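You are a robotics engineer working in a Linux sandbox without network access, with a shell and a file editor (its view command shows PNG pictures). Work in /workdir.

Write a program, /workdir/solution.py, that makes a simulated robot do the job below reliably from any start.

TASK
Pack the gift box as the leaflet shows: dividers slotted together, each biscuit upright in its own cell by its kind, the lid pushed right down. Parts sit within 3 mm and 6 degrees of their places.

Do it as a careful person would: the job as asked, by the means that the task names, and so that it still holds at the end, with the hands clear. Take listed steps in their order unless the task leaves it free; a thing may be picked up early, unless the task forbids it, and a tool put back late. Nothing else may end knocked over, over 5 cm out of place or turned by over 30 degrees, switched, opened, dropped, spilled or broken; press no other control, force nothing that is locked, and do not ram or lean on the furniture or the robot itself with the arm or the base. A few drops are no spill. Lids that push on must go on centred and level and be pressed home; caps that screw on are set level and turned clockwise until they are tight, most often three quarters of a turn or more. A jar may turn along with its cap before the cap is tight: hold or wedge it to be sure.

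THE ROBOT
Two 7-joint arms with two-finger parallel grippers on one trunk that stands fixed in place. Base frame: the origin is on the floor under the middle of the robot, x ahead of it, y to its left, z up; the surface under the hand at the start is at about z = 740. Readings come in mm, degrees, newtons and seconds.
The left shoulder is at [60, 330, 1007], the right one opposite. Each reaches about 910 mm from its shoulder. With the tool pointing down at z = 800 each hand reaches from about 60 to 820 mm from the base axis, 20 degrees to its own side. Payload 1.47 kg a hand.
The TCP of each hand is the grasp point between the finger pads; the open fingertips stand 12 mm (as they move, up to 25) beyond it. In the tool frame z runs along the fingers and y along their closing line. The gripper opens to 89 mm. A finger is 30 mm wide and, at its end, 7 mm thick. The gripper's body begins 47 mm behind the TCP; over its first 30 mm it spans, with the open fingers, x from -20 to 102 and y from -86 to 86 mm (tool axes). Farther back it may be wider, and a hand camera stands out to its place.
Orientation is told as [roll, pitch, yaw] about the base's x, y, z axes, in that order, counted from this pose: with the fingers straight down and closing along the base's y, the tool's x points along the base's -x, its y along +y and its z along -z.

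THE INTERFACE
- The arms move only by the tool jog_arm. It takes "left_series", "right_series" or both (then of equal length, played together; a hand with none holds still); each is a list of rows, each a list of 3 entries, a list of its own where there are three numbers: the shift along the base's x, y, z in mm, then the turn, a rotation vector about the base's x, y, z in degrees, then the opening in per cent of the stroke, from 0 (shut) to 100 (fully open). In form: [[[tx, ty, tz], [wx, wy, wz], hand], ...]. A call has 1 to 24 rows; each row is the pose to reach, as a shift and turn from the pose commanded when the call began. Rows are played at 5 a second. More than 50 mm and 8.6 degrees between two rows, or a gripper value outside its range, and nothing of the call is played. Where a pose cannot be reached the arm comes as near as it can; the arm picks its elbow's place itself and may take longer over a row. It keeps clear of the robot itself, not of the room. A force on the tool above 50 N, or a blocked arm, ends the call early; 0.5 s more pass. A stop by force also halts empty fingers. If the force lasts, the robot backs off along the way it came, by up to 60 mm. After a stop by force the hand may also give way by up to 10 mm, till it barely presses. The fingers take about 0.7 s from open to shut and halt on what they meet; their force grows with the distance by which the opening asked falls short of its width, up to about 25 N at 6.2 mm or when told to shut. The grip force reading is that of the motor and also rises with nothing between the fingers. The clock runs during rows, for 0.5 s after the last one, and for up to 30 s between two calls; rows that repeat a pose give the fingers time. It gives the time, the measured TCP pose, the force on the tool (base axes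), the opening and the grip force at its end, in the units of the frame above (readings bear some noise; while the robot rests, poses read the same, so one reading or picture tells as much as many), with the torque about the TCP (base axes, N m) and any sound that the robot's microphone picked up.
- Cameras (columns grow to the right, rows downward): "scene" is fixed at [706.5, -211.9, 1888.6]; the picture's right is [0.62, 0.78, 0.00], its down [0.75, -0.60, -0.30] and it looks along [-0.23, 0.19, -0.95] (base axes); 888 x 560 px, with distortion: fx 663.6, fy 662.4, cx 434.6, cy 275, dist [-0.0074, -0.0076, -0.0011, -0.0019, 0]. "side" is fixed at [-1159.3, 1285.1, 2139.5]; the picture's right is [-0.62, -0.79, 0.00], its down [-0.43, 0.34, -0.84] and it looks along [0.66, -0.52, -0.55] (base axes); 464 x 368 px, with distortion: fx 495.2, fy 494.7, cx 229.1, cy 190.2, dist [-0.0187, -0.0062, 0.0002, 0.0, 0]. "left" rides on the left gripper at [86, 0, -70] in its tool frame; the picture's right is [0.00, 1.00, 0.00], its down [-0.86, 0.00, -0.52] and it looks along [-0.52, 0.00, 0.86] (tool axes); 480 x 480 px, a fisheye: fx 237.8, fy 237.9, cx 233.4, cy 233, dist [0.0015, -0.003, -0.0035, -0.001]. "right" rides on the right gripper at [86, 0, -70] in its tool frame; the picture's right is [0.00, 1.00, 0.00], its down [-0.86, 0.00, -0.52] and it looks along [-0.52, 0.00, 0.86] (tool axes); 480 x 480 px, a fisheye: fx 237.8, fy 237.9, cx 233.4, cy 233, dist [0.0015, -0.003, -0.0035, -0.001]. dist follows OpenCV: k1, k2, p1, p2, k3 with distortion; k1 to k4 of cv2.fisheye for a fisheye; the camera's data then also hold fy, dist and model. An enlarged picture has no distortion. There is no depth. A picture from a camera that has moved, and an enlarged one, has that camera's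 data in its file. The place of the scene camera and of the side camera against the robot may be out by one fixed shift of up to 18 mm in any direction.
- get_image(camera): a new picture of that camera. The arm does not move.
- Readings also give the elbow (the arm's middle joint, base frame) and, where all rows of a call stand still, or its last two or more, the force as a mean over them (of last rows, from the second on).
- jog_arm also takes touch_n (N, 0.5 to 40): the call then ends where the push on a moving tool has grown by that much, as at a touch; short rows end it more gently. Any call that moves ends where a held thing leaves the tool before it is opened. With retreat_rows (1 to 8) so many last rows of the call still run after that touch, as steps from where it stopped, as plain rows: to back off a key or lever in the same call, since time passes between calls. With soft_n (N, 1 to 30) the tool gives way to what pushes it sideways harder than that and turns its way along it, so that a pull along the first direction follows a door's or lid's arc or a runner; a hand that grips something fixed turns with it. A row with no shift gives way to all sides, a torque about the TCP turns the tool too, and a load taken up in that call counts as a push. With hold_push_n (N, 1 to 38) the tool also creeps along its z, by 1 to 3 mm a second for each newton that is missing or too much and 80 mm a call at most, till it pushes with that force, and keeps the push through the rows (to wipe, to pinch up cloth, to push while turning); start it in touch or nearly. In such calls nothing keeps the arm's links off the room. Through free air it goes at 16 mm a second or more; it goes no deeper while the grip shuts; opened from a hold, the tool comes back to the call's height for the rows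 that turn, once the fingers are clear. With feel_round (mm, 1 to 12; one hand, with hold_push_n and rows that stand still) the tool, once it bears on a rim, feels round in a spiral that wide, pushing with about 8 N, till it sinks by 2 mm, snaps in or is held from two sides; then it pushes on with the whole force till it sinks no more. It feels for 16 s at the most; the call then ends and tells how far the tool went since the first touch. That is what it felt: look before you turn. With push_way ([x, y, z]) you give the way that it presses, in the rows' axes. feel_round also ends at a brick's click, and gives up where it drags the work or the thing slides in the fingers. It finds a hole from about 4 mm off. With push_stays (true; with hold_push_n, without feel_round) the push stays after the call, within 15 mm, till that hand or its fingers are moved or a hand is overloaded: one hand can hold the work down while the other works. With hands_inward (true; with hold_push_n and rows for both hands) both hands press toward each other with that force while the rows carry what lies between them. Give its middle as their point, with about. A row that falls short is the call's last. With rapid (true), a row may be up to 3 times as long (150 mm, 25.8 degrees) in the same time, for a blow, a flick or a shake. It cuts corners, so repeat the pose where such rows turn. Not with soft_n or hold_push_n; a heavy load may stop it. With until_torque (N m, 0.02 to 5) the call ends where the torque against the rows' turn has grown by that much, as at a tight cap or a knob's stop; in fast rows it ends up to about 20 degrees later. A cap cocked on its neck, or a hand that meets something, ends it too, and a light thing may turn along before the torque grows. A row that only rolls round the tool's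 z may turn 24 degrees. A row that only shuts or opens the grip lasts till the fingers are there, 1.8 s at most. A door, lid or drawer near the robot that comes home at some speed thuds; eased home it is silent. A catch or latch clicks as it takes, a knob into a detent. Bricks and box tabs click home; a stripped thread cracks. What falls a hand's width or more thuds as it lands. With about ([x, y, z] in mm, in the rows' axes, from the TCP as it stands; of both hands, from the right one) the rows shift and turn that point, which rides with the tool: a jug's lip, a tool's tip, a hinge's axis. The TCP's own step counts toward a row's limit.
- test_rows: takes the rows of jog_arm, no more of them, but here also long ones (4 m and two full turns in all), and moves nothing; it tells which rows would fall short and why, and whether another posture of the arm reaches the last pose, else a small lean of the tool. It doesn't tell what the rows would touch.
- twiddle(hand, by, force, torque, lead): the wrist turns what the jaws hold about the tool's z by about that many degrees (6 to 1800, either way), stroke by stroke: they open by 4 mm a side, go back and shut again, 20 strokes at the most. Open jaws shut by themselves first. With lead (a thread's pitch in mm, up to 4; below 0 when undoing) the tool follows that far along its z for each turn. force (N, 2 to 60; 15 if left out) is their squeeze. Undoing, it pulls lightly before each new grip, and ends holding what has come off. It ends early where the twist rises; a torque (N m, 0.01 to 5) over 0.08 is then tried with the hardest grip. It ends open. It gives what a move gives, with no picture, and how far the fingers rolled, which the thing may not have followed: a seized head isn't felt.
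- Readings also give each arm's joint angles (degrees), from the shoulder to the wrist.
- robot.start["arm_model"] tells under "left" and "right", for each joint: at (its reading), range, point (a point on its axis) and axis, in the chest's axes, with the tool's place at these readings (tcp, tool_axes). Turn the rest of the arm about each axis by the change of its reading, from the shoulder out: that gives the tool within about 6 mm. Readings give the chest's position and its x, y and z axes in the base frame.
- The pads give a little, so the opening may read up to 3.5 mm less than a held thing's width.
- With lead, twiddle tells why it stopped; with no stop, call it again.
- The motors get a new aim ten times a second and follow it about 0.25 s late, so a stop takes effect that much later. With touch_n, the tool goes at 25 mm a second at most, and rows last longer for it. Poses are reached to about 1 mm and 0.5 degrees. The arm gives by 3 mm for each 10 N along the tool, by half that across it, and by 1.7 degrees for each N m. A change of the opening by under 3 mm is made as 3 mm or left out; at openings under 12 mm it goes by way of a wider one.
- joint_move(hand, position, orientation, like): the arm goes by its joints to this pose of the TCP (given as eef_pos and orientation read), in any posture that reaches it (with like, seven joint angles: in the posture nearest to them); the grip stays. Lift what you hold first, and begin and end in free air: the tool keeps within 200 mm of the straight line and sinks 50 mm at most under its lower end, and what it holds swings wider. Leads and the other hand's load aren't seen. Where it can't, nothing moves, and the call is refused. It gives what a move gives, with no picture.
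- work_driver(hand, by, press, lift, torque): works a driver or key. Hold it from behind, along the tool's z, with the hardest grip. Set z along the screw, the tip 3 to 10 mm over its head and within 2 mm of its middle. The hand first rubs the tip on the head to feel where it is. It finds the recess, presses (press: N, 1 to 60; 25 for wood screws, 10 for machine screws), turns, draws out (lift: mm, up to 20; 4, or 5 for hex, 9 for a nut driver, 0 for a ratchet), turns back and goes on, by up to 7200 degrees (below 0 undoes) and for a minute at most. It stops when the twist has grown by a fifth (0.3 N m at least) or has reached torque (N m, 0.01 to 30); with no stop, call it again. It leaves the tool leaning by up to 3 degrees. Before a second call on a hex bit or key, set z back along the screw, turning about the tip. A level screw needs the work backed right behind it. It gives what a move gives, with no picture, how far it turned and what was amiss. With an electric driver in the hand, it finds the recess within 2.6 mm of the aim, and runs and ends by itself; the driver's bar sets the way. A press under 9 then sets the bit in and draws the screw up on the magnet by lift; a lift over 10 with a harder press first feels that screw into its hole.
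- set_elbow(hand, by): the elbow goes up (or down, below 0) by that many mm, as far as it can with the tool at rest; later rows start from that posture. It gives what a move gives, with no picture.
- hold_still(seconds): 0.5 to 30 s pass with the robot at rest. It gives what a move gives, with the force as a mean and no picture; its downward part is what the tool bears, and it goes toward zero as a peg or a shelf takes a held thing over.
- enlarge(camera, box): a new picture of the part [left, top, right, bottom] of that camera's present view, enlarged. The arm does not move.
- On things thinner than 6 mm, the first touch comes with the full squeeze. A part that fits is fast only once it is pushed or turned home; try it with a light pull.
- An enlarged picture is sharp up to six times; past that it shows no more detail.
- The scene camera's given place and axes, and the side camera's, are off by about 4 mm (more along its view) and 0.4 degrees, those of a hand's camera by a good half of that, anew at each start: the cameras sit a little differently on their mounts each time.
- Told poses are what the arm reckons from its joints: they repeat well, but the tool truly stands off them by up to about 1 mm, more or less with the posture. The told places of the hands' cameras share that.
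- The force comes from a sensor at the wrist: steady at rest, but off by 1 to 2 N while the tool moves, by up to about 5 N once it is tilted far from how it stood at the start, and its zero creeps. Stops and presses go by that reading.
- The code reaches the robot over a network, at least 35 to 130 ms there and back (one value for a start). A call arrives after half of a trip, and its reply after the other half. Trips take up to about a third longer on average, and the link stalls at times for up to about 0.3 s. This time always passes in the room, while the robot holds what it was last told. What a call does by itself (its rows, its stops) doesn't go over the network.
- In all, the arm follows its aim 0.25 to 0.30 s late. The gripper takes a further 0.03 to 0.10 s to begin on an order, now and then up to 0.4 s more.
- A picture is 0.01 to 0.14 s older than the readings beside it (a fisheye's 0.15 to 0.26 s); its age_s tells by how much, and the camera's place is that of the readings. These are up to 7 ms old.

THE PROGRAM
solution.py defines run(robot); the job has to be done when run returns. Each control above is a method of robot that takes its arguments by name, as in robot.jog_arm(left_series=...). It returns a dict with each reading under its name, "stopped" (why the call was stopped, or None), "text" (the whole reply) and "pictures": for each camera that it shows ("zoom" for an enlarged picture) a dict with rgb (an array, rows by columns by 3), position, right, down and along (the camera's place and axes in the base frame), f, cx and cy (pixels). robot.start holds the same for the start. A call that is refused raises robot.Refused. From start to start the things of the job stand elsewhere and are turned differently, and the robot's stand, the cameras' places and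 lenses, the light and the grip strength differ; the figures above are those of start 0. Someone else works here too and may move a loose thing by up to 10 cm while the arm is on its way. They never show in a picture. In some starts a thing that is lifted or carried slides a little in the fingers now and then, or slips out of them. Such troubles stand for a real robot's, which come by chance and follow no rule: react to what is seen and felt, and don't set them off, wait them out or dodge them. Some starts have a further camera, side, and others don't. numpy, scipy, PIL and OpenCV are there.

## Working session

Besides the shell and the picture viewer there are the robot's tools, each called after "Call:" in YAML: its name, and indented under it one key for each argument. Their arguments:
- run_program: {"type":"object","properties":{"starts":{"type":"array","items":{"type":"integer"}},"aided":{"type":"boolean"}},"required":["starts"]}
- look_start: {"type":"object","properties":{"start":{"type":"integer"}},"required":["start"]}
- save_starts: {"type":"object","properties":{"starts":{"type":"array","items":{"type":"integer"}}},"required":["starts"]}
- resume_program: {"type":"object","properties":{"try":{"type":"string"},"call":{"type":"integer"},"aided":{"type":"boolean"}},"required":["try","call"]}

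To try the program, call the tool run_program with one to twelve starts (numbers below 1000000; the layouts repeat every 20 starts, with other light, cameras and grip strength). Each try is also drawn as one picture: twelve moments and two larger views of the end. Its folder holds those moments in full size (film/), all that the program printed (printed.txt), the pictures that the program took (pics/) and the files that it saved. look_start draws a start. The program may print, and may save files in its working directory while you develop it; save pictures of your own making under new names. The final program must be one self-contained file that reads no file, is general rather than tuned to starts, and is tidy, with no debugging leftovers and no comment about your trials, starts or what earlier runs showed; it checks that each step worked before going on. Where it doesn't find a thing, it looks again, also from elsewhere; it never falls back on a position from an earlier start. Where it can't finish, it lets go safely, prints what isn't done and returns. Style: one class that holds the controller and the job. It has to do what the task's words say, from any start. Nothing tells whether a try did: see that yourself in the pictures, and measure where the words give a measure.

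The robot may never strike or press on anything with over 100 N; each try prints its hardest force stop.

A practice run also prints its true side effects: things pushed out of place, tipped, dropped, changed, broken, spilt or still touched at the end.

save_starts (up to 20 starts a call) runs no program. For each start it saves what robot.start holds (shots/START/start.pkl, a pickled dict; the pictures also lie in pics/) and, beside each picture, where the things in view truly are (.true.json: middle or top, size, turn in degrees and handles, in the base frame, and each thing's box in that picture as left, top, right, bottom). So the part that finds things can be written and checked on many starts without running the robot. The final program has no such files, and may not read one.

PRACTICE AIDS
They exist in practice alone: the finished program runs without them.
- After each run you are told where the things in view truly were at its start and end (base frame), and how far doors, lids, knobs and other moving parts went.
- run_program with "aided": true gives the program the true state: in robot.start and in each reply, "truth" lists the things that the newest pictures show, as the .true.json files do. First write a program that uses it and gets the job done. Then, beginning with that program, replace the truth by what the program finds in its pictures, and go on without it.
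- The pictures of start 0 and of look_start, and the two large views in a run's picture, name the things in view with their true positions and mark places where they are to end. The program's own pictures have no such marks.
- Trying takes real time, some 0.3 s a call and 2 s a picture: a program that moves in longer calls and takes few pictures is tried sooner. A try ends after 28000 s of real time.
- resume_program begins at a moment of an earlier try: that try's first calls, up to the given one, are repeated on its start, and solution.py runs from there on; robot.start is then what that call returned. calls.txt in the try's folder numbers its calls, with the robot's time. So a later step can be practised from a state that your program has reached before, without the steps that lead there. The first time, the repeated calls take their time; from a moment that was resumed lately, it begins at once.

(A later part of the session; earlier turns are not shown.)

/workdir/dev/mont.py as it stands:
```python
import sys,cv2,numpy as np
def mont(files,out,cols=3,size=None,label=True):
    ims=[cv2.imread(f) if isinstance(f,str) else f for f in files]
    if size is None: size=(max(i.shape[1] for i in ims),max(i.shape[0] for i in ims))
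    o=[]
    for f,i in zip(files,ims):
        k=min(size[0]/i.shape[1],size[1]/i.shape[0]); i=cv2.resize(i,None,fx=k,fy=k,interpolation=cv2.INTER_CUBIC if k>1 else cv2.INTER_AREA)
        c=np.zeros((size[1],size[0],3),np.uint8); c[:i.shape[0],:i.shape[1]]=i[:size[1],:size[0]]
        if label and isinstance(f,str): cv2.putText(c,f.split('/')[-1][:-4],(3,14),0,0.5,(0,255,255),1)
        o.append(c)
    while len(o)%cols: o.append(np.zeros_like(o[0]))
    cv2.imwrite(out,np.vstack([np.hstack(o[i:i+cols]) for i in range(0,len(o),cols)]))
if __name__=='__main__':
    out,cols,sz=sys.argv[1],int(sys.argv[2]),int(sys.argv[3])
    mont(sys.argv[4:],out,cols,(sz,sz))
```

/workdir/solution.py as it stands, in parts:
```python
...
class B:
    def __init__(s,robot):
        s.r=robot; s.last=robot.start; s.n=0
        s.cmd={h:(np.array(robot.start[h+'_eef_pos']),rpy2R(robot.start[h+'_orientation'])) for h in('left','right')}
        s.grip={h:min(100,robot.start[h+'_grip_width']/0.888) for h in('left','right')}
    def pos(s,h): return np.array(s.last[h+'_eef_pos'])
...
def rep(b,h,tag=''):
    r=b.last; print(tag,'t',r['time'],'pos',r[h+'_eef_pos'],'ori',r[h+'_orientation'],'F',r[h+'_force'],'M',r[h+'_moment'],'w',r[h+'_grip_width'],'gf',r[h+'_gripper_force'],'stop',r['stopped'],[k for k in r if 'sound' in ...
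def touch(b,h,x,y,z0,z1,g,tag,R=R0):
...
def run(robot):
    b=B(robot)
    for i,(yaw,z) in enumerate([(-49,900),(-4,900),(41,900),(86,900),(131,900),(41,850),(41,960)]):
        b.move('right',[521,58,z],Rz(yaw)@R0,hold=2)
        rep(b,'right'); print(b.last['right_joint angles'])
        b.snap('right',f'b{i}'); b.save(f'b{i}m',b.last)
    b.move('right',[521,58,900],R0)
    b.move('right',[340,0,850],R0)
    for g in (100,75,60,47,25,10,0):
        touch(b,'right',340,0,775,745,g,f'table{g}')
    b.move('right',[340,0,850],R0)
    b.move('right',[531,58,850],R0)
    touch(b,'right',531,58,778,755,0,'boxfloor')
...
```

View /workdir/v/m.png

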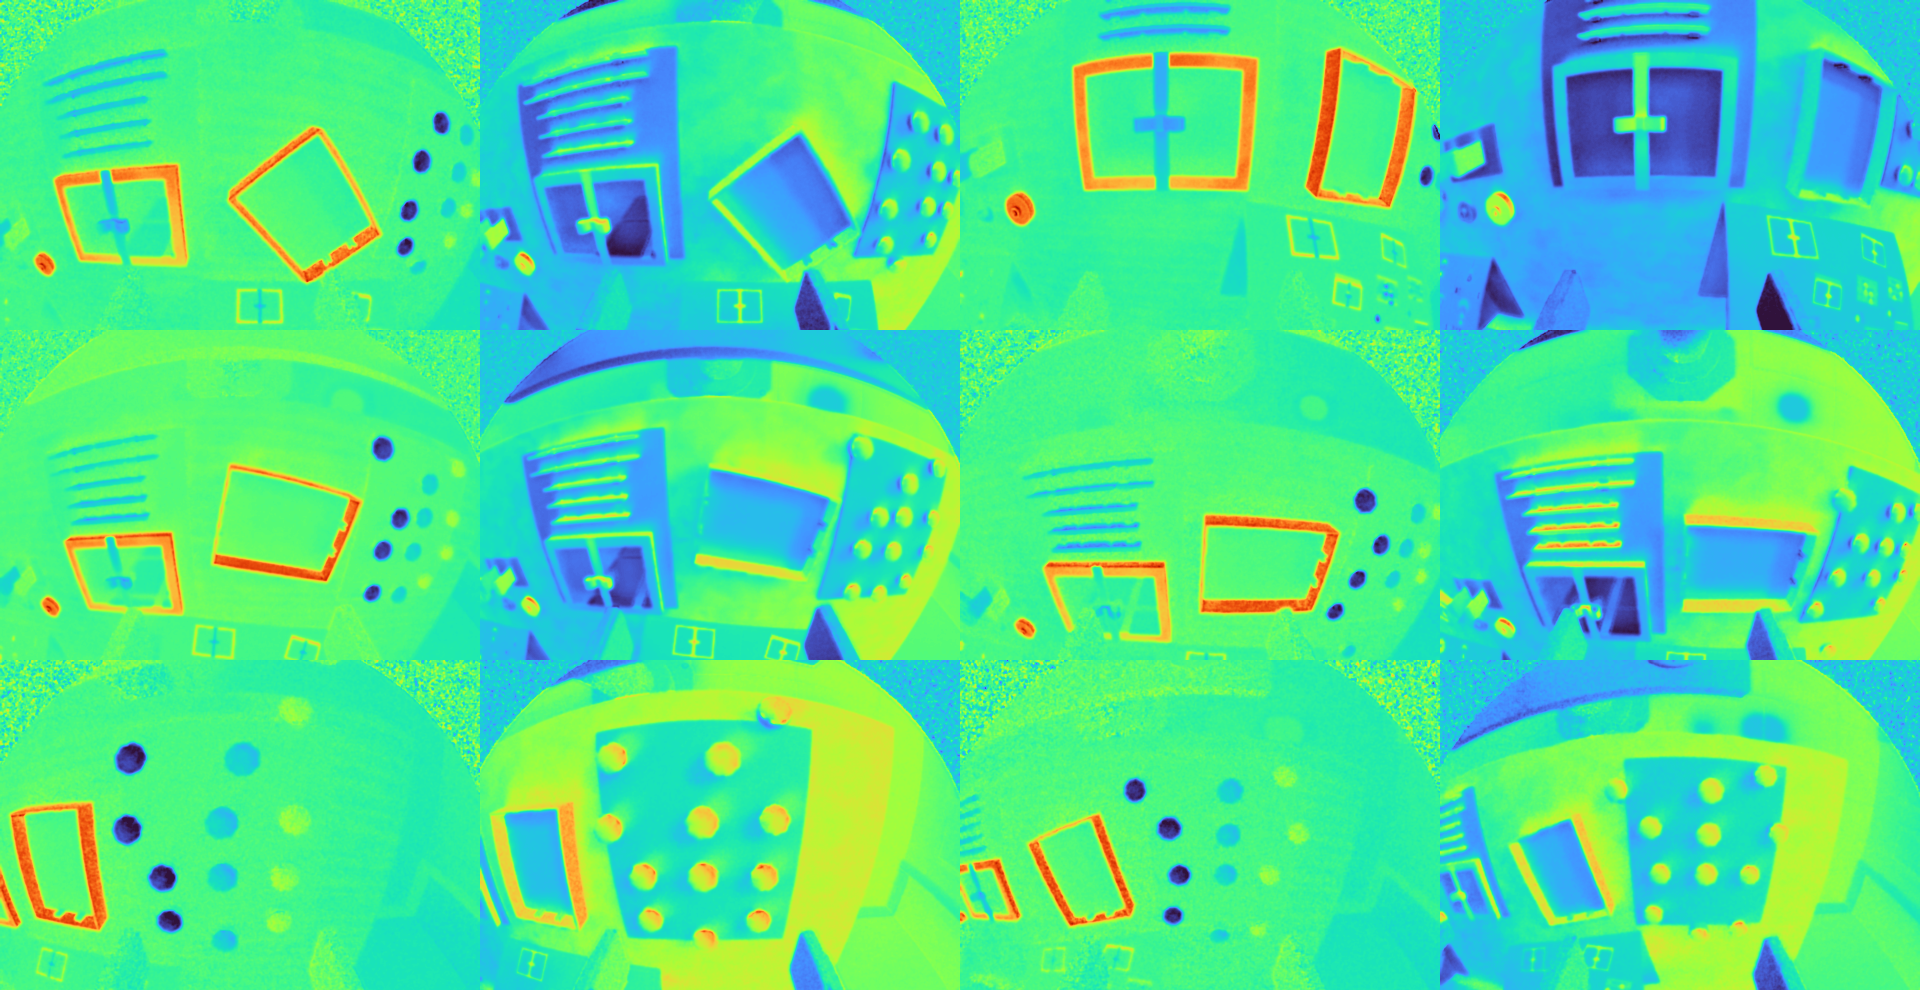

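```bash
cd /workdir; cat > dev/vis0.py <<'E'
import numpy as np, cv2, pickle
from scipy.spatial.transform import Rotation as Rot
from scipy.optimize import least_squares
def pose(p=(0,0,0),R=np.eye(3)):
    T=np.eye(4); T[:3,:3]=R; T[:3,3]=p; return T
def twist(x): return pose(x[:3],Rot.from_rotvec(x[3:6],degrees=True).as_matrix())
def inv(T): return pose(-T[:3,:3].T@T[:3,3],T[:3,:3].T)
def app(T,P): return np.asarray(P,float)@T[:3,:3].T+T[:3,3]
def flat(x,y,z,yaw): return twist([x,y,z,0,0,yaw])
def mkview(pic):
    R=Rot.from_matrix(np.column_stack([pic['right'],pic['down'],pic['along']])).as_matrix()
    rgb=cv2.GaussianBlur(pic['rgb'].astype(np.float32),(0,0),0.6)
    L=np.log(rgb+6)
    return dict(told=pose(pic['position'],R),rgb=rgb,tint=L[...,0]+L[...,2]-2*L[...,1],f=np.array([pic['f'],pic.get('fy',pic['f'])]),c=np.array([pic['cx'],pic['cy']]),k=pic.get('dist') if pic.get('model')=='fisheye' else None,raw=pic['rgb'])
def proj(v,Q):
    Q=np.asarray(Q,float)
    if v['k'] is None: return Q[...,:2]/Q[...,2:]*v['f']+v['c']
    r=np.linalg.norm(Q[...,:2],axis=-1)+1e-9; t=np.arctan2(r,Q[...,2]); k=v['k']
    td=t*(1+t**2*(k[0]+t**2*(k[1]+t**2*(k[2]+t**2*k[3]))))
    return Q[...,:2]*(td/r)[...,None]*v['f']+v['c']
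def rays(v,uv):
    m=(np.asarray(uv,float)-v['c'])/v['f']
    if v['k'] is None:
        d=np.concatenate([m,np.ones(m.shape[:-1]+(1,))],-1); return d/np.linalg.norm(d,axis=-1,keepdims=True)
    td=np.linalg.norm(m,axis=-1)+1e-12; t=td.copy(); k=v['k']
    for _ in range(6): t=td/(1+t**2*(k[0]+t**2*(k[1]+t**2*(k[2]+t**2*k[3]))))
    return np.concatenate([m*(np.sin(t)/td)[...,None],np.cos(t)[...,None]],-1)
def samp(img,uv):
    uv=np.asarray(uv,np.float32); s=uv.shape[:-1]
    m=uv.reshape(-1,s[-1],2) if len(s)>1 else uv[None]
    o=cv2.remap(img,m,None,cv2.INTER_CUBIC,borderMode=cv2.BORDER_REPLICATE)
    return o.reshape(s+img.shape[2:])
def find_edges(v,C,P,D,N,reach,sign=1,minstep=0.25):
    """C: object->camera; P points, D along, N a direction toward the outside."""
    uv=proj(v,app(C,P)); t=proj(v,app(C,P+D))-uv; t/=np.linalg.norm(t,axis=1,keepdims=True)
    n=np.column_stack([-t[:,1],t[:,0]]); n*=np.sign(((proj(v,app(C,P+N))-uv)*n).sum(1))[:,None]
    s=np.arange(-reach-2,reach+2.01,0.25)
    g=uv[:,None]+n[:,None]*s[None,:,None]
    prof=sum(samp(v['rgb'],g+t[:,None]*a) for a in(-1,0,1))/3
    L=np.log(np.maximum(prof,0)+6); ti=sign*(L[...,0]+L[...,2]-2*L[...,1])
    step=ti[:,2:-14]-ti[:,14:-2]; 
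    grad=np.linalg.norm(prof[:,10:-6]-prof[:,6:-10],axis=2); ss=s[8:-8]
    k0=np.argmax(step,1); i=np.arange(len(P))
    gm=np.where(np.abs(ss[None]-ss[k0][:,None])<=1.5,grad,0)
    k=np.clip(np.argmax(gm,1),2,len(ss)-3)
    a,b,c=grad[i,k-2],grad[i,k],grad[i,k+2]
    ok=(step[i,k0]>minstep)&(b>=a)&(b>=c)&(np.linalg.norm(uv-v['c'],axis=1)<(235 if v['k'] is not None else 1e9))&(uv>2).all(1)&(uv<477).all(1)
    off=ss[k]+0.5*np.clip(0.5*(a-c)/np.minimum(a-2*b+c,-1e-6),-1,1)
    return uv+n*off[:,None],ok,n
def resid(C,P,D,ray):
    n=np.cross(app(C,P),D@C[:3,:3].T); n/=np.linalg.norm(n,axis=1,keepdims=True)
    return (n*ray).sum(1)*238
def load(f):
    r=pickle.load(open(f,'rb')); return mkview(list(r['pictures'].values())[0])
E
cat > dev/ba_box.py <<'E'
import sys; sys.path.insert(0,'dev')
from vis0 import *
from mont import mont
V=[load(f'runs/004_start0/b{i}.pkl') for i in range(7)]
def model(g,eye):
    hx,hy,w,H,fl=g
    P=[];D=[];N=[];K=[]
    for ax in(0,1):
        for sg in(1,-1):
            h=(hx,hy)[ax]; l=(106,80.5)[1-ax]
            t=np.arange(-l+10,l-9,2.5)
            if ax==0: t=t[np.abs(np.abs(t)-25.5)>11]
            e=sg*eye[ax]; h0=(106,80.5)[ax]
            for kind in(0,1):
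                if kind==0: o,z,nn=h,(H if e<h0 else 0),1
                else: o,z,nn=h-w,(fl if e<h0-3 else H),-1
                p=np.zeros((len(t),3)); p[:,ax]=sg*o; p[:,1-ax]=t; p[:,2]=z
                d=np.zeros_like(p); d[:,1-ax]=1; n=np.zeros_like(p); n[:,ax]=sg*nn
                P.append(p);D.append(d);N.append(n);K.append(np.full(len(t),kind))
    return [np.concatenate(a) for a in(P,D,N,K)]
def fit(free,x0):
  x=x0.copy()
  for reach in(6,3,2):
    obs=[]
    for v in V:
        C=inv(v['told']@twist(x[:6]))@flat(x[6],x[7],740,x[8]); eye=inv(C)[:3,3]
        P,D,N,K=model(x[9:14],eye); uv,ok,n=find_edges(v,C,P,D,N,reach)
        obs.append((eye,ok,rays(v,uv),uv,n,K))
    def f(y):
        z=x.copy(); z[free]=y; out=[]
        for v,(eye,ok,ray,uv,n,K) in zip(V,obs):
            C=inv(v['told']@twist(z[:6]))@flat(z[6],z[7],740,z[8]); P,D,N,K=model(z[9:14],eye)
            out.append(resid(C,P[ok],D[ok],rays(v,uv-n*z[14])[ok]))
        return np.concatenate(out)
    r=least_squares(f,x[free],loss='soft_l1',f_scale=0.3); x[free]=r.x
  print(np.round(x,2),'mad',np.median(np.abs(r.fun)),len(r.fun))
  return x,obs
x0=np.array([0,0,0,0,0,0,531,58,41,106,80.5,3,42,4,0.])
x,obs=fit(list(range(9)),x0)
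x,obs=fit(list(range(9))+[11],x0)
x,obs=fit(list(range(9))+[11,14],x0)
x,obs=fit(list(range(9))+[9,10,11,14],x0)
ims=[]
for v,(eye,ok,ray,uv,n,K) in zip(V,obs):
    def f(y):
        C=inv(v['told']@twist(x[:6]))@flat(y[0],y[1],740+y[3],y[2]); P,D,N,K=model(x[9:14],eye)
        return resid(C,P[ok],D[ok],rays(v,uv-n*x[14])[ok])
    r=least_squares(f,[*x[6:9],0],loss='soft_l1',f_scale=0.3); print(np.round(r.x,2),np.median(np.abs(r.fun)))
    im=cv2.resize(v['raw'][:,:,::-1],None,fx=2,fy=2)
    for p in uv[ok]: cv2.circle(im,(int(p[0]*2+1),int(p[1]*2+1)),1,(0,255,0),-1)
    ims.append(im[:720])
mont(ims[:4],'v/m.png',2)
E
python3 dev/ba_box.py
```

```text
[ 2.9380e+01  6.5300e+00 -1.7000e-01 -9.0000e-02 -1.0230e+01  1.6840e+01
  5.3071e+02  5.5580e+01  2.1450e+01  1.0600e+02  8.0500e+01  3.0000e+00
  4.2000e+01  4.0000e+00  0.0000e+00] mad 0.3725963776078736 2738
[-5.5700e+00  3.5400e+00 -4.6500e+00  3.0000e-02  2.2500e+00 -4.0700e+00
  5.3094e+02  5.9670e+01  4.5780e+01  1.0600e+02  8.0500e+01  1.9800e+00
  4.2000e+01  4.0000e+00  0.0000e+00] mad 0.4408717171876293 2995
[-9.2200e+00  2.6600e+00 -9.1000e-01 -6.0000e-02  3.3800e+00 -5.4900e+00
  5.3086e+02  6.0010e+01  4.7610e+01  1.0600e+02  8.0500e+01  4.5600e+00
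  4.2000e+01  4.0000e+00 -8.2000e-01] mad 0.15657293106953085 1160
[ 2.5480e+01  5.6000e+00  3.0000e-02 -9.0000e-02 -8.9700e+00  1.4640e+01
  5.3044e+02  5.5450e+01  2.4030e+01  1.0584e+02  8.0780e+01  4.2800e+00
  4.2000e+01  4.0000e+00 -4.9000e-01] mad 0.22226966893300326 651
[530.57  55.72  23.97   0.79] 0.10401432075861372
[ 5.3013e+02  5.5370e+01  2.3970e+01 -2.5000e-01] 0.183402775377826
[ 5.3045e+02  5.5530e+01  2.4100e+01 -2.6000e-01] 0.14884507838751065
[5.3022e+02 5.5480e+01 2.4030e+01 3.1000e-01] 0.10795842806443201
[ 5.3099e+02  5.5590e+01  2.4000e+01 -3.6000e-01] 0.17822102922760874
[5.3045e+02 5.5050e+01 2.4300e+01 1.0000e-02] 0.1519440668636195
[530.5   55.43  23.97   0.65] 0.1517153297541327
```

```bash
cd /workdir; sed -i 's/        return np.concatenate(out)/        return np.concatenate(out+[z[:3]\/2,z[3:6]\/0.1])/' dev/ba_box.py; sed -i '1a import numpy as np; np.set_printoptions(suppress=True,linewidth=200)' dev/ba_box.py; python3 dev/ba_box.py
```

```text
[  0.48   2.44  -2.93  -0.04  -0.01  -0.   531.08  58.92  41.16 106.    80.5    3.    42.     4.     0.  ] mad 0.4347636436203717 2800
[  1.28   3.26  -4.72   0.01  -0.15  -0.03 531.04  58.86  41.09 106.    80.5    1.99  42.     4.     0.  ] mad 0.44066621510906867 2999
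[  0.38   2.26  -1.12  -0.05   0.02   0.01 531.    58.89  41.16 106.    80.5    4.58  42.     4.    -0.83] mad 0.15699098067561013 1158
[  0.37   2.39  -1.71  -0.05  -0.02  -0.01 530.82  58.47  41.19 105.82  80.77   4.49  42.     4.    -0.59] mad 0.21736036803345593 661
[530.88  58.6   41.11   0.87] 0.08526484386253308
[530.51  58.39  41.09  -0.06] 0.16233026490951297
[530.84  58.5   41.27  -0.24] 0.1381021137991561
[530.67  58.62  41.18   0.36] 0.10870609269701872
[531.04  58.52  41.15  -0.37] 0.17958966890546202
[530.88  58.06  41.45  -0.13] 0.1466804219570187
[530.83  58.6   41.13   0.65] 0.14105162937584137
```

View /workdir/v/m.png

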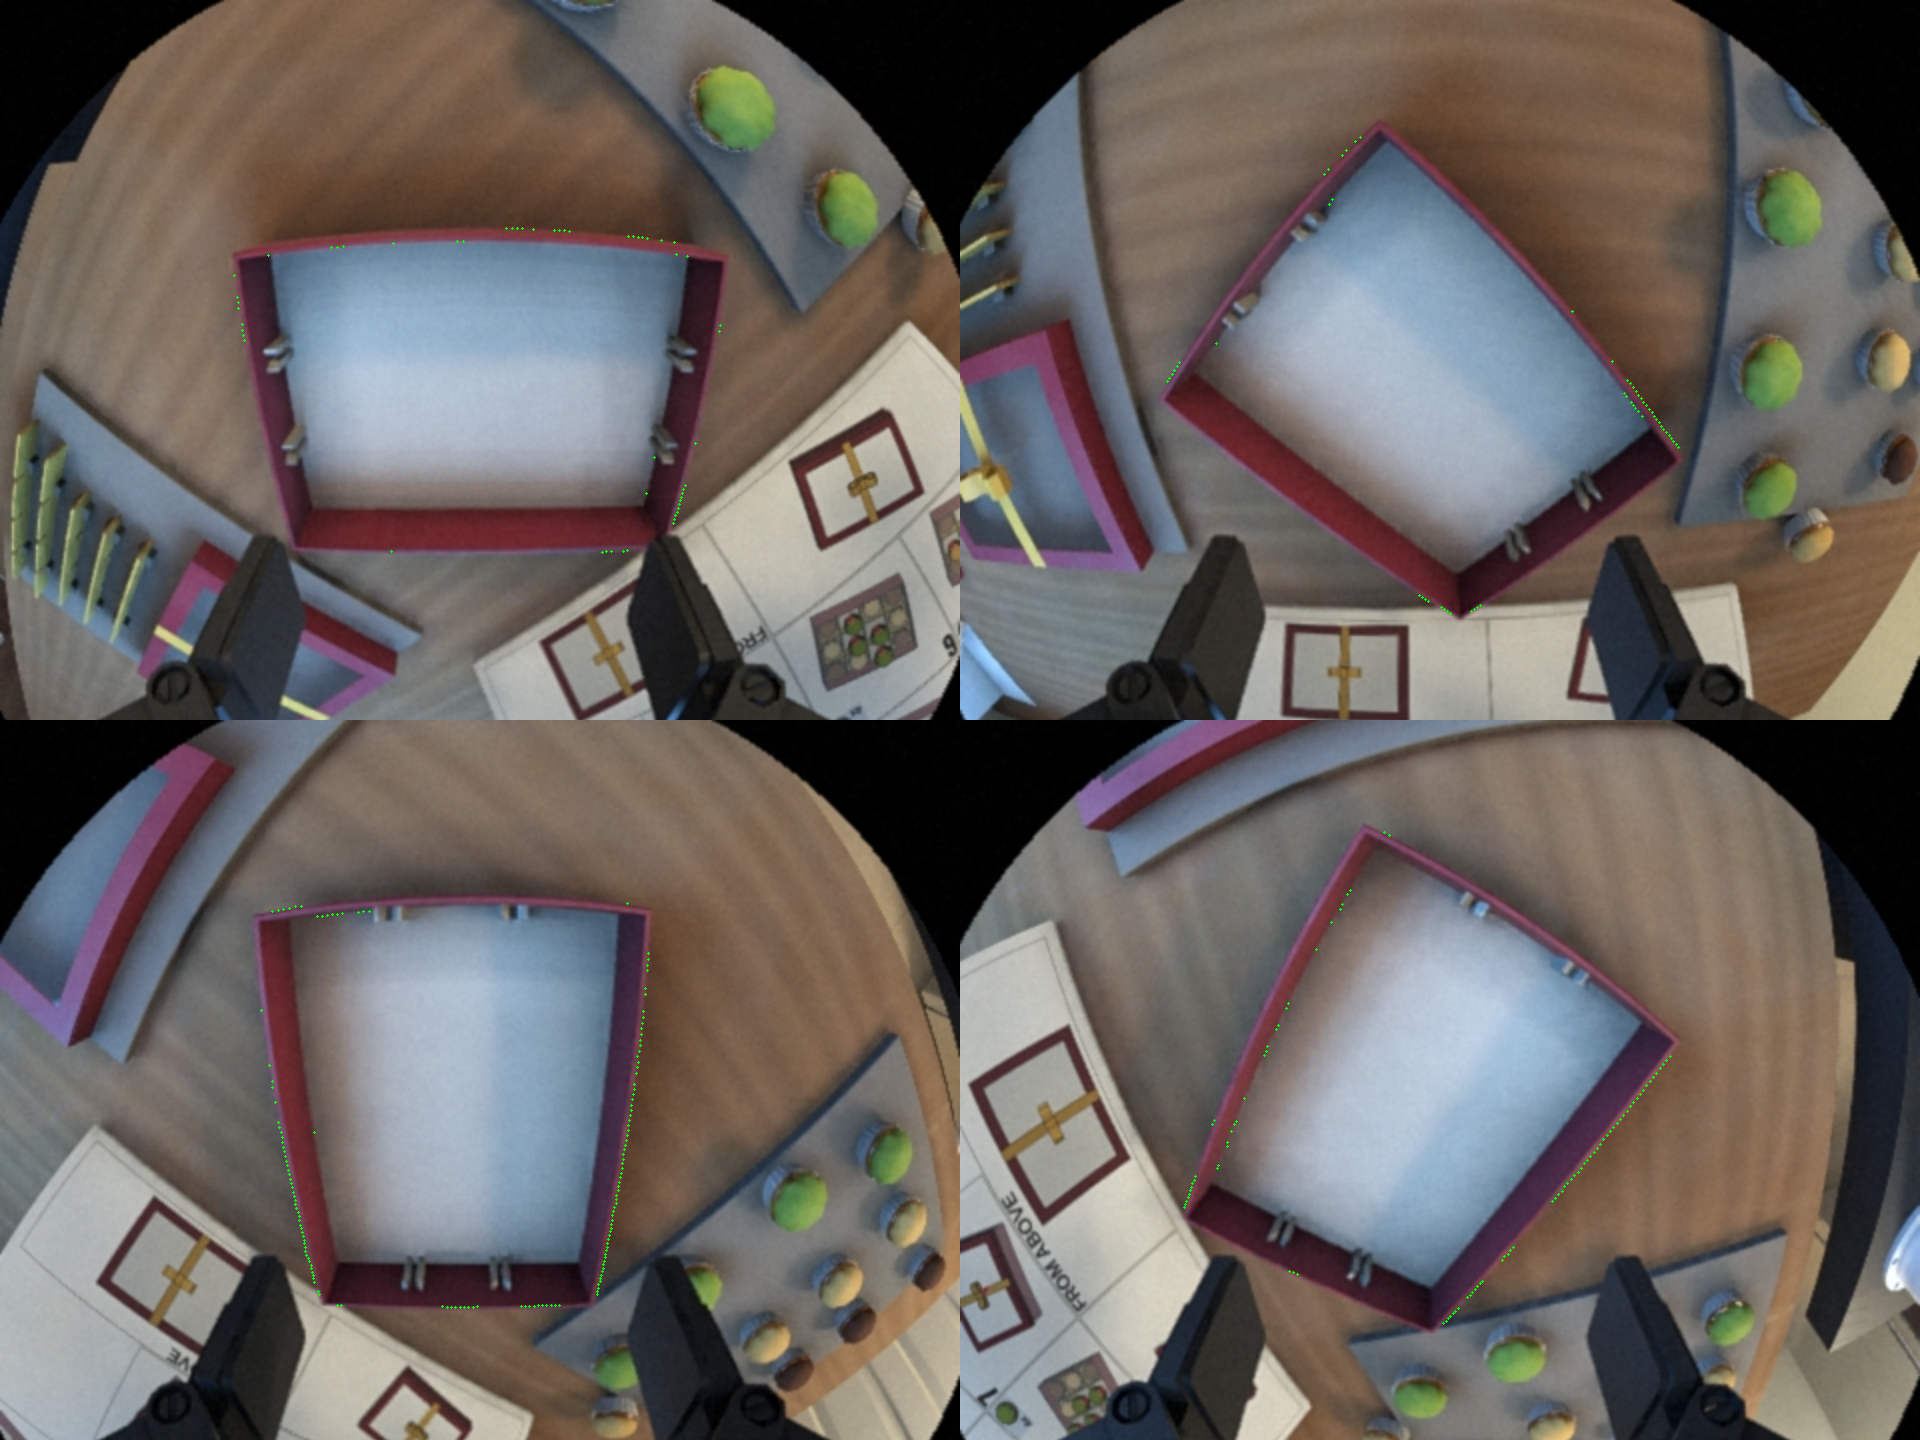

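```bash
cd /workdir; python3 - <<'E'
src=open('dev/ba_box.py').read().split("x,obs=fit(list(range(9)),x0)")[0]
exec(src)
for free in (list(range(9)),list(range(9))+[11],list(range(9))+[11,12,13],list(range(9))+[11,13]):
  x,obs=fit(free,x0)
  for v,(eye,ok,ray,uv,n,K) in zip(V,obs):
    C=inv(v['told']@twist(x[:6]))@flat(x[6],x[7],740,x[8]); P,D,N,K=model(x[9:14],eye)
    r=((uv-proj(v,app(C,P)))*n).sum(1)
    out=[]
    for ax in(0,1):
        for sg in(1,-1):
            for k in(0,1):
                m=ok&(K==k)&(np.abs(N[:,ax])>0)&(np.sign(P[:,ax])==sg)
                out.append('%5.2f/%.2f z%2d'%(np.median(r[m]),np.median(np.abs(r[m]-np.median(r[m]))),P[m][0,2]) if m.sum() else '      -       ')
    print(' '.join(out))
E
```

```text
[  0.48   2.44  -2.93  -0.04  -0.01  -0.   531.08  58.92  41.16 106.    80.5    3.    42.     4.     0.  ] mad 0.4347636436203717 2800
      -        -0.28/0.08 z 4 -1.84/0.04 z42 -0.84/0.08 z 4 -0.08/0.13 z 0  0.21/0.08 z42 -1.65/0.17 z42 -0.39/0.11 z 4
-1.37/0.11 z42 -0.53/0.13 z 4 -0.55/0.16 z42 -0.43/0.08 z 4 -0.25/0.30 z42 -0.18/0.04 z 4 -1.91/0.11 z42 -0.49/0.08 z 4
-1.15/0.15 z42 -0.53/0.17 z 4 -0.85/0.13 z42 -0.26/0.24 z 4 -0.03/0.11 z42 -0.48/0.13 z 4 -0.16/0.25 z42 -0.31/0.11 z 4
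-1.56/0.15 z42 -0.48/0.10 z 4 -0.66/0.06 z42 -0.48/0.09 z 4 -2.06/0.08 z42 -0.62/0.11 z 4 -0.63/0.24 z42 -0.16/0.18 z 4
-1.58/0.16 z42 -0.43/0.10 z 4 -0.75/0.07 z42 -0.39/0.06 z 4 -0.45/0.13 z42  0.03/0.08 z 4  0.09/0.14 z42 -0.78/0.18 z 4
-0.95/0.29 z42 -0.80/0.10 z 4  0.21/0.42 z42 -0.64/0.13 z 4  0.10/0.18 z42 -0.09/0.10 z42 -1.68/0.08 z42 -0.55/0.08 z 4
-1.99/0.02 z42 -0.11/0.08 z 4 -0.28/0.10 z42 -0.34/0.10 z 4 -0.28/0.24 z42 -0.20/0.12 z42 -1.84/0.10 z42 -0.05/0.11 z 4
[  1.28   3.26  -4.72   0.01  -0.15  -0.03 531.04  58.86  41.09 106.    80.5    1.99  42.     4.     0.  ] mad 0.44066621510906867 2999
-1.42/0.06 z42 -0.26/0.09 z 4 -1.26/0.06 z42 -0.52/0.10 z 4  0.25/0.16 z 0  1.11/0.08 z42 -0.80/0.25 z42 -0.28/0.13 z 4
-0.41/0.14 z42 -0.60/0.08 z 4 -0.11/0.11 z42  0.15/0.09 z 4  0.40/0.22 z42  0.33/0.06 z 4 -1.09/0.07 z42 -0.38/0.06 z 4
-0.28/0.15 z42 -0.67/0.08 z 4 -0.35/0.13 z42 -1.31/0.20 z 4  0.88/0.10 z42 -0.19/0.11 z 4  0.45/0.16 z42  0.03/0.08 z 4
-0.57/0.15 z42 -0.61/0.08 z 4  0.04/0.07 z42 -0.02/0.08 z 4 -1.27/0.07 z42 -0.45/0.09 z 4 -0.15/0.18 z42  0.39/0.20 z 4
-0.56/0.23 z42 -0.57/0.10 z 4 -0.06/0.08 z42  0.11/0.07 z 4 -1.81/0.07 z42  0.19/0.07 z 4  0.57/0.12 z42 -0.24/0.17 z 4
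 0.41/0.22 z42 -1.13/0.10 z 4  0.62/0.43 z42 -0.07/0.10 z 4  0.86/0.13 z42  0.74/0.14 z42 -0.42/0.13 z42 -0.70/0.10 z 4
-1.51/0.06 z42  0.09/0.08 z 4  0.19/0.12 z42  0.02/0.08 z 4  0.23/0.21 z42  0.36/0.11 z42 -1.59/0.12 z42  0.17/0.10 z 4
[  0.73   0.15   0.37  -0.15  -0.03  -0.01 531.15  58.99  41.14 106.    80.5    2.94  35.58   1.27   0.  ] mad 0.28692423903975534 3062
-1.15/0.08 z35  0.17/0.07 z 1 -0.80/0.09 z35 -0.33/0.08 z 1 -0.13/0.16 z 0  0.65/0.07 z35  0.10/0.18 z35 -0.02/0.11 z 1
 0.31/0.10 z35 -0.12/0.08 z 1 -0.14/0.15 z35 -0.01/0.08 z 1 -0.03/0.26 z35 -0.03/0.05 z 1 -0.38/0.07 z35 -0.02/0.08 z 1
 0.56/0.16 z35 -0.09/0.16 z 1 -0.75/0.15 z35 -0.14/0.56 z 1  1.09/0.10 z35 -0.24/0.08 z 1  0.63/0.33 z35  0.21/0.13 z 1
 0.13/0.17 z35  0.00/0.11 z 1 -0.22/0.07 z35 -0.33/0.10 z 1 -0.64/0.07 z35 -0.34/0.06 z 1 -0.21/0.21 z35  0.29/0.20 z 1
 0.04/0.14 z35  0.06/0.08 z 1 -0.33/0.09 z35 -0.20/0.09 z 1 -1.40/0.08 z35  0.33/0.06 z 1  0.50/0.14 z35 -0.35/0.17 z 1
 1.13/0.21 z35 -0.21/0.08 z 1  1.16/0.44 z35 -0.08/0.10 z 1  0.26/0.20 z35 -0.09/0.09 z35  0.46/0.08 z35  0.09/0.10 z 1
-0.96/0.07 z35  0.19/0.07 z 1  0.08/0.10 z35 -0.01/0.09 z 1 -0.38/0.21 z35 -0.02/0.12 z35 -0.92/0.11 z35  0.19/0.11 z 1
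[  0.62   3.48  -5.19  -0.14  -0.01  -0.01 531.15  58.94  41.13 106.    80.5    2.91  42.     7.64   0.  ] mad 0.2907363616039078 3049
-1.14/0.08 z42  0.17/0.07 z 7 -0.80/0.09 z42 -0.36/0.08 z 7 -0.30/0.16 z 0  0.58/0.08 z42  0.04/0.20 z42  0.02/0.11 z 7
 0.32/0.09 z42 -0.12/0.09 z 7 -0.10/0.13 z42 -0.04/0.08 z 7 -0.01/0.27 z42 -0.03/0.06 z 7 -0.37/0.06 z42 -0.03/0.08 z 7
 0.56/0.16 z42 -0.09/0.16 z 7 -0.68/0.17 z42 -1.46/0.31 z 7  1.08/0.11 z42 -0.23/0.08 z 7  0.66/0.33 z42  0.20/0.12 z 7
 0.15/0.20 z42 -0.02/0.12 z 7 -0.23/0.06 z42 -0.30/0.10 z 7 -0.63/0.07 z42 -0.34/0.06 z 7 -0.16/0.20 z42  0.30/0.19 z 7
 0.03/0.14 z42  0.03/0.11 z 7 -0.33/0.10 z42 -0.16/0.09 z 7 -1.36/0.08 z42  0.31/0.05 z 7  0.52/0.13 z42 -0.35/0.16 z 7
 1.15/0.18 z42 -0.21/0.10 z 7  1.04/0.40 z42 -0.08/0.14 z 7  0.30/0.18 z42 -0.10/0.11 z42  0.45/0.08 z42  0.10/0.10 z 7
-0.96/0.08 z42  0.18/0.08 z 7  0.11/0.10 z42  0.00/0.10 z 7 -0.33/0.24 z42 -0.03/0.13 z42 -0.94/0.11 z42  0.21/0.10 z 7
```

```bash
cd /workdir; python3 -c "import matplotlib; print(matplotlib.__version__)"; python3 - <<'E'
src=open('dev/ba_box.py').read().split("x,obs=fit(list(range(9)),x0)")[0]
exec(src)
x=np.array([0.48,2.0,-1.5,0,0,0,531,58.8,41.16,106,80.5,3,42,4,0])
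v=V[0]
C=inv(v['told']@twist(x[:6]))@flat(x[6],x[7],740,x[8]); eye=inv(C)[:3,3]
P,D,N,K=model(x[9:14],eye)
uv,ok,n=find_edges(v,C,P,D,N,3); uv=proj(v,app(C,P))
s=np.arange(-6,5,0.5)
raw=v['raw'].astype(np.float32)
print('s ',' '.join('%4.1f'%a for a in s))
for ax,sg,k in [(0,1,0),(0,-1,0),(1,-1,0),(1,1,0),(0,1,1),(1,-1,1)]:
    m=(K==k)&(np.abs(N[:,ax])>0)&(np.sign(P[:,ax])==sg)&(np.abs(P[:,1-ax])<(14 if ax==0 else 25))
    pr=samp(raw,uv[m][:,None]+n[m][:,None]*s[None,:,None]).mean(0)
    print(ax,sg,k,uv[m].mean(0))
    for c in range(3): print('  ',' '.join('%4d'%a for a in pr[:,c]))
im=v['raw'][100:180,100:180,::-1]
z=load('runs/003_start0/a5.pkl')['raw'][150:230,40:120,::-1]
mont([cv2.resize(im,None,fx=8,fy=8,interpolation=0),cv2.resize(z,None,fx=8,fy=8,interpolation=0)],'v/m.png',2)
E
```

```text
s  -6.0 -5.5 -5.0 -4.5 -4.0 -3.5 -3.0 -2.5 -2.0 -1.5 -1.0 -0.5  0.0  0.5  1.0  1.5  2.0  2.5  3.0  3.5  4.0  4.5
0 1 0 [350.5117047  210.57472334]
     65   65   66   66   70   80   94  106  112  113  113  110  108  106  104  104  103  103  104  105  105  106
     31   31   30   29   31   38   50   62   70   75   79   81   83   84   84   84   84   84   85   86   86   87
     43   42   42   43   46   55   68   79   84   84   82   79   76   74   73   72   71   72   72   72   73   73
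0 -1 0 [129.14607523 211.34441518]
     84   84   84   85   88   94  103  113  120  122  122  120  119  118  116  115  115  115  115  116  116  116
     43   42   41   41   42   46   54   63   72   78   83   88   93   96   99  100  101  102  102  102  102  102
     59   59   58   59   61   67   75   84   92   95   95   94   94   94   93   93   93   93   93   93   93   93
1 -1 0 [240.67521789 277.16930332]
    112  111  110  108  106  105  106  109  113  116  115  109  102  100   98   98   99   99  100  100  100  101
     40   40   40   39   41   45   55   65   79   92  100   99   97   96   96   97   97   98   98   99  100  100
     47   47   48   49   54   61   74   88  104  116  120  114  106  100   96   94   93   93   93   94   94   95
1 1 0 [240.86838374 113.69399186]
    115  116  121  125  128  127  126  125  123  120  114  107   96   87   80   77   76   76   76   76   76   76
     81   71   64   63   60   58   58   59   60   62   61   59   56   52   50   50   51   53   53   53   53   53
    102   91   82   78   72   67   63   62   60   60   58   54   48   43   39   38   38   39   39   39   39   39
0 1 1 [333.78933849 195.23282759]
     56   55   54   52   50   49   47   46   43   40   40   46   60   75   86   91   92   92   92   93   95   98
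     31   31   30   28   27   26   25   24   22   22   25   36   54   75   90   98  101  102  103  105  107  110
     40   40   39   37   35   34   33   32   30   30   33   45   64   85  101  110  113  115  116  118  120  122
1 -1 1 [239.77723822 253.99357858]
     96   94   91   89   88   87   86   84   82   80   80   81   87   95  103  108  111  112  112  111  111  114
     35   34   33   32   32   31   31   30   30   30   34   41   52   66   80   90   96   99  100  100   99  101
     40   38   37   36   35   35   34   33   33   33   35   41   52   65   78   87   92   95   96   95   94   96Traceback (most recent call last):
  File "<string>", line 1, in <module>
    import matplotlib; print(matplotlib.__version__)
    ^^^^^^^^^^^^^^^^^
ModuleNotFoundError: No module named 'matplotlib'
```

View /workdir/v/m.png

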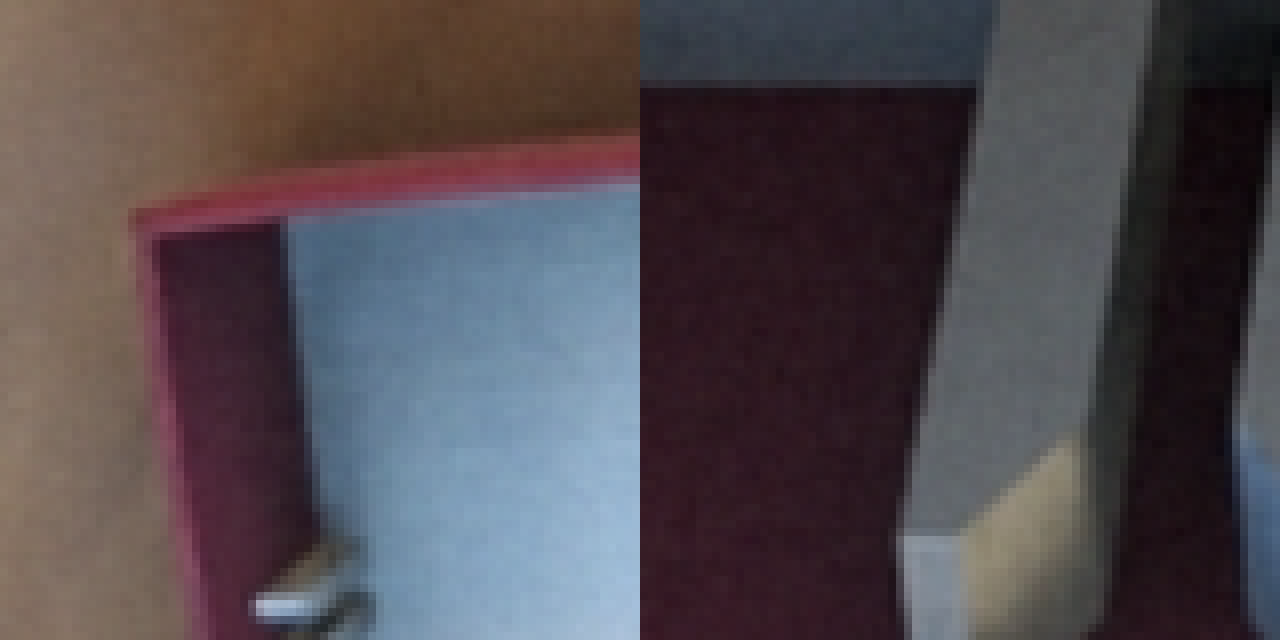

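```bash
cd /workdir; sed -i 's|grad=np.linalg.norm(prof\[:,10:-6\]-prof\[:,6:-10\],axis=2); ss|mg=sign*(prof[...,0]+prof[...,2]-2*prof[...,1]); grad=mg[:,5:-11]-mg[:,11:-5]; ss|' dev/vis0.py; python3 - <<'E'
src=open('dev/ba_box.py').read().split("x,obs=fit(list(range(9)),x0)")[0]
exec(src)
for free in (list(range(9)),list(range(9))+[11],list(range(9))+[11,13]):
  x,obs=fit(free,x0)
  for v,(eye,ok,ray,uv,n,K) in zip(V,obs):
    C=inv(v['told']@twist(x[:6]))@flat(x[6],x[7],740,x[8]); P,D,N,K=model(x[9:14],eye)
    r=((uv-proj(v,app(C,P)))*n).sum(1)
    out=[]
    for ax in(0,1):
        for sg in(1,-1):
            for k in(0,1):
                m=ok&(K==k)&(np.abs(N[:,ax])>0)&(np.sign(P[:,ax])==sg)
                out.append('%5.2f/%.2f z%2d'%(np.median(r[m]),np.median(np.abs(r[m]-np.median(r[m]))),P[m][0,2]) if m.sum() else '      -       ')
    print(' '.join(out))
E
```

```text
[  0.32   2.08  -2.18  -0.06   0.01   0.01 531.16  58.8   41.16 106.    80.5    3.    42.     4.     0.  ] mad 0.35281538016355685 3157
-0.59/0.08 z42 -0.16/0.33 z 4  0.06/0.08 z42 -1.00/0.25 z 4 -0.63/0.27 z 0  0.42/0.14 z42 -0.56/0.15 z42 -0.38/0.29 z 4
 0.10/0.09 z42 -0.77/0.29 z 4 -0.11/0.07 z42 -0.62/0.20 z 4 -0.01/0.08 z42 -1.12/0.18 z 4 -0.45/0.10 z42 -0.33/0.12 z 4
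 0.03/0.19 z42 -0.67/0.18 z 4 -0.28/0.13 z42 -1.26/0.11 z 4 -0.11/0.12 z42 -0.51/0.18 z 4 -0.50/0.16 z42 -0.23/0.17 z 4
-0.00/0.18 z42 -0.66/0.25 z 4 -0.06/0.13 z42 -0.54/0.22 z 4 -0.14/0.12 z42 -0.69/0.12 z 4 -0.43/0.16 z42 -0.05/0.13 z 4
-0.06/0.18 z42 -0.65/0.23 z 4 -0.15/0.10 z42 -0.49/0.32 z 4 -0.84/0.12 z42 -0.01/0.18 z 4  0.32/0.10 z42 -0.66/0.16 z 4
-0.00/0.22 z42 -0.61/0.29 z 4 -0.32/0.08 z42 -0.55/0.29 z 4  0.12/0.12 z42  0.05/0.13 z42 -0.45/0.13 z42 -0.33/0.13 z 4
-0.40/0.10 z42 -0.17/0.22 z 4  0.06/0.05 z42 -0.32/0.18 z 4  0.37/0.08 z42  0.41/0.07 z42 -0.66/0.16 z42 -0.04/0.13 z 4
[  0.48   2.    -2.63  -0.1   -0.02  -0.01 531.09  58.82  41.14 106.    80.5    2.43  42.     4.     0.  ] mad 0.30407420867203816 3136
-0.35/0.08 z42  0.12/0.28 z 4  0.20/0.10 z42 -0.68/0.22 z 4 -0.51/0.28 z 0  0.99/0.15 z42 -0.33/0.11 z42 -0.15/0.30 z 4
 0.29/0.09 z42 -0.58/0.27 z 4  0.03/0.07 z42 -0.15/0.24 z 4  0.10/0.09 z42 -0.65/0.18 z 4 -0.22/0.10 z42 -0.13/0.13 z 4
 0.26/0.19 z42 -0.45/0.22 z 4 -0.11/0.11 z42 -0.79/0.11 z 4  0.02/0.12 z42 -0.08/0.16 z 4 -0.26/0.14 z42  0.08/0.18 z 4
 0.26/0.14 z42 -0.45/0.26 z 4  0.13/0.13 z42  0.04/0.16 z 4 -0.01/0.12 z42 -0.29/0.10 z 4 -0.20/0.13 z42  0.32/0.13 z 4
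 0.15/0.19 z42 -0.54/0.17 z 4  0.03/0.12 z42 -0.32/0.46 z 4 -0.75/0.12 z42  0.39/0.17 z 4  0.56/0.11 z42 -0.32/0.15 z 4
 0.29/0.21 z42 -0.47/0.26 z 4 -0.10/0.08 z42 -0.05/0.27 z 4  0.34/0.12 z42  0.69/0.15 z42 -0.18/0.12 z42 -0.13/0.15 z 4
-0.30/0.09 z42  0.09/0.23 z 4  0.14/0.06 z42  0.06/0.23 z 4  0.42/0.09 z42  0.89/0.07 z42 -0.46/0.17 z42  0.17/0.14 z 4
[  0.46   2.01  -2.66  -0.15  -0.01  -0.   531.1   58.86  41.15 106.    80.5    2.92  42.     5.48   0.  ] mad 0.26079325777386836 3145
-0.32/0.10 z42  0.16/0.30 z 5  0.24/0.09 z42 -0.59/0.26 z 5 -0.71/0.28 z 0  0.65/0.10 z42 -0.10/0.13 z42  0.08/0.29 z 5
 0.47/0.11 z42 -0.38/0.28 z 5 -0.06/0.06 z42 -0.33/0.26 z 5 -0.03/0.09 z42 -0.94/0.19 z 5 -0.05/0.11 z42  0.05/0.15 z 5
 0.48/0.19 z42 -0.19/0.16 z 5 -0.24/0.14 z42 -1.06/0.13 z 5  0.04/0.11 z42 -0.15/0.17 z 5 -0.21/0.15 z42  0.10/0.20 z 5
 0.39/0.12 z42 -0.20/0.28 z 5  0.05/0.13 z42 -0.23/0.20 z 5  0.12/0.12 z42 -0.23/0.10 z 5 -0.27/0.13 z42  0.15/0.13 z 5
 0.30/0.19 z42 -0.24/0.18 z 5 -0.03/0.11 z42 -0.29/0.29 z 5 -0.61/0.11 z42  0.47/0.16 z 5  0.48/0.11 z42 -0.41/0.13 z 5
 0.42/0.20 z42 -0.08/0.18 z 5 -0.10/0.07 z42 -0.12/0.30 z 5  0.18/0.12 z42  0.15/0.15 z42  0.03/0.12 z42  0.23/0.14 z 5
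-0.16/0.09 z42  0.16/0.24 z 5  0.10/0.07 z42 -0.07/0.22 z 5  0.26/0.10 z42  0.61/0.06 z42 -0.32/0.15 z42  0.17/0.13 z 5
```

```bash
cd /workdir; cat > dev/base2.py <<'E'
import numpy as np, cv2, pickle, time
from scipy.spatial.transform import Rotation as Rot
np.set_printoptions(suppress=True,precision=2,linewidth=200)
R0=np.diag([-1.,1.,-1.])
def pose(p=(0,0,0),R=np.eye(3)):
    T=np.eye(4); T[:3,:3]=R; T[:3,3]=p; return T
def twist(x): return pose(x[:3],Rot.from_rotvec(x[3:6],degrees=True).as_matrix())
def inv(T): return pose(-T[:3,:3].T@T[:3,3],T[:3,:3].T)
def app(T,P): return np.asarray(P,float)@T[:3,:3].T+T[:3,3]
def flat(x,y,z,yaw): return twist([x,y,z,0,0,yaw])
def down(p,yaw): return flat(*p,yaw)@pose(R=R0)
def wrap(a,m=360): return (a+m/2)%m-m/2
class B:
    def __init__(s,robot):
        s.r=robot; s.last=robot.start; s.g={'left':100,'right':100}
    def tcp(s,h): return pose(s.last[h+'_eef_pos'],Rot.from_euler('xyz',s.last[h+'_orientation'],degrees=True).as_matrix()@R0)
    def err(s,h,T):
        C=s.tcp(h); return T[:3,3]-C[:3,3],Rot.from_matrix(T[:3,:3]@C[:3,:3].T).as_rotvec(degrees=True)
    def shift(s,h,d=(0,0,0),w=(0,0,0),g=None,step=40,hold=0,**kw):
        d=np.array(d,float); w=np.array(w,float)
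        if g is not None: s.g[h]=g/0.888
        n=max(1,int(np.ceil(max(np.linalg.norm(d)/step,np.linalg.norm(w)/8)))); k=0
        while k<n:
            m=min(24-hold,n-k)
            rows=[[list(d*i/n),list(w*i/n),min(100,s.g[h])] for i in range(1,m+1)]; rows+=[rows[-1]]*hold
            s.last=s.r.jog_arm(**{h+'_series':rows},**kw); k+=m
            if s.last['stopped']: break
        return s.last
    def move(s,h,T,**kw): return s.shift(h,*s.err(h,T),**kw)
    def settle(s,h,T,n=4,gain=1,v=False):
        for i in range(n+1):
            d,w=s.err(h,T)
            if v: print('   settle',d,w)
            if i==n or (np.abs(d).max()<0.25 and np.abs(w).max()<0.2): break
            s.shift(h,d*gain,w*gain,hold=1)
    def jm(s,h,T):
        sg=1 if h=='right' else -1
        az=np.degrees(np.arctan2(T[1,3]+330*sg,T[0,3]-60)); o=Rot.from_matrix(T[:3,:3]@R0).as_euler('xyz',degrees=True)
        like=[sg*az,20,0,90,0,70,float(np.clip(wrap(sg*(az-180-o[2])),-170,170))]
        t=s.last['time']
        s.last=s.r.joint_move(hand=h,position=list(T[:3,3]),orientation=list(o),like=like)
        print('jm',round(s.last['time']-t,1),s.last[h+'_joint angles'],*s.err(h,T))
    def grip(s,h,g): return s.shift(h,g=g)
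    def save(s,name,r): pickle.dump(dict(r),open(name+'.pkl','wb'))
    def snap(s,h,name):
        r=s.r.get_image(camera=h); s.save(name,r); s.pic=r; return r
    def zat(s,cam,P,half,name):
        c=s.pic['pictures'][cam]; d=np.array(P,float)-c['position']
        x,y,z=d@c['right'],d@c['down'],d@c['along']
        k=np.arctan2(np.hypot(x,y),z)/np.hypot(x,y); u,v=c['cx']+c['f']*k*x,c['cy']+c['f']*k*y
        s.save(name,s.r.enlarge(camera=cam,box=[int(u-half),int(v-half),int(u+half),int(v+half)]))
    def rep(s,h,tag=''):
        r=s.last; print(tag,'t',r['time'],'pos',r[h+'_eef_pos'],'ori',r[h+'_orientation'],'F',r[h+'_force'],'M',r[h+'_moment'],'w',r[h+'_grip_width'],'gf',r[h+'_gripper_force'],'stop',(r['stopped'] or '')[:70],[l for l in r['text'].split('\n') if 'sound' in l or 'heard' in l or 'click' in l or 'thud' in l])
E
cat dev/base2.py > solution.py; cat >> solution.py <<'E'
def run(robot):
    b=B(robot); h='right'
    BOX=flat(531.1,58.8,740,41.15)
    b.jm('left',down([380,400,1000],60))
    divs=[(297,-251.4),(328,-251.6),(359,-251.8),(390,-252),(421,-252.2)]
    places=[(0,25.5,0),(0,-25.5,0),(51,0,90),(0,0,90),(-51,0,90)]
    for i,((x,y),(u,v,a)) in enumerate(zip(divs,places)):
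        yaw=wrap(41.15+a,180); py=90 if yaw>20 else -90
        if i<2: yaw-=180; py=-90
        b.jm(h,down([x,y,880],py-0.3)); b.grip(h,20)
        T=down([x,y,785],py-0.3)
        b.move(h,T@twist([0,0,-20,0,0,0]),hold=1); b.settle(h,T@twist([0,0,-20,0,0,0]),v=i<2)
        if i in(0,2): b.snap(h,f'pre{i}')
        b.shift(h,[0,0,-20],hold=1); b.rep(h,'at')
        b.grip(h,0); b.rep(h,'grip')
        b.shift(h,[0,0,20],step=10); b.rep(h,'lift')
        b.shift(h,[0,0,80])
        p=app(BOX,[u,v,0])
        b.jm(h,down([p[0],p[1],880],yaw))
        T=down([p[0],p[1],785+35],yaw)
        b.move(h,T,hold=1); b.settle(h,T,v=True)
        b.snap(h,f'hov{i}')
        b.zat(h,app(T,[102 if i<2 else 76,0,25]),40,f'hovz{i}')
        b.shift(h,[0,0,-45],step=4,touch_n=6); b.rep(h,'ins')
        b.snap(h,f'ins{i}')
        b.grip(h,16); b.shift(h,[0,0,90])
    b.snap(h,'end')
E
```

```text
(no output)
```

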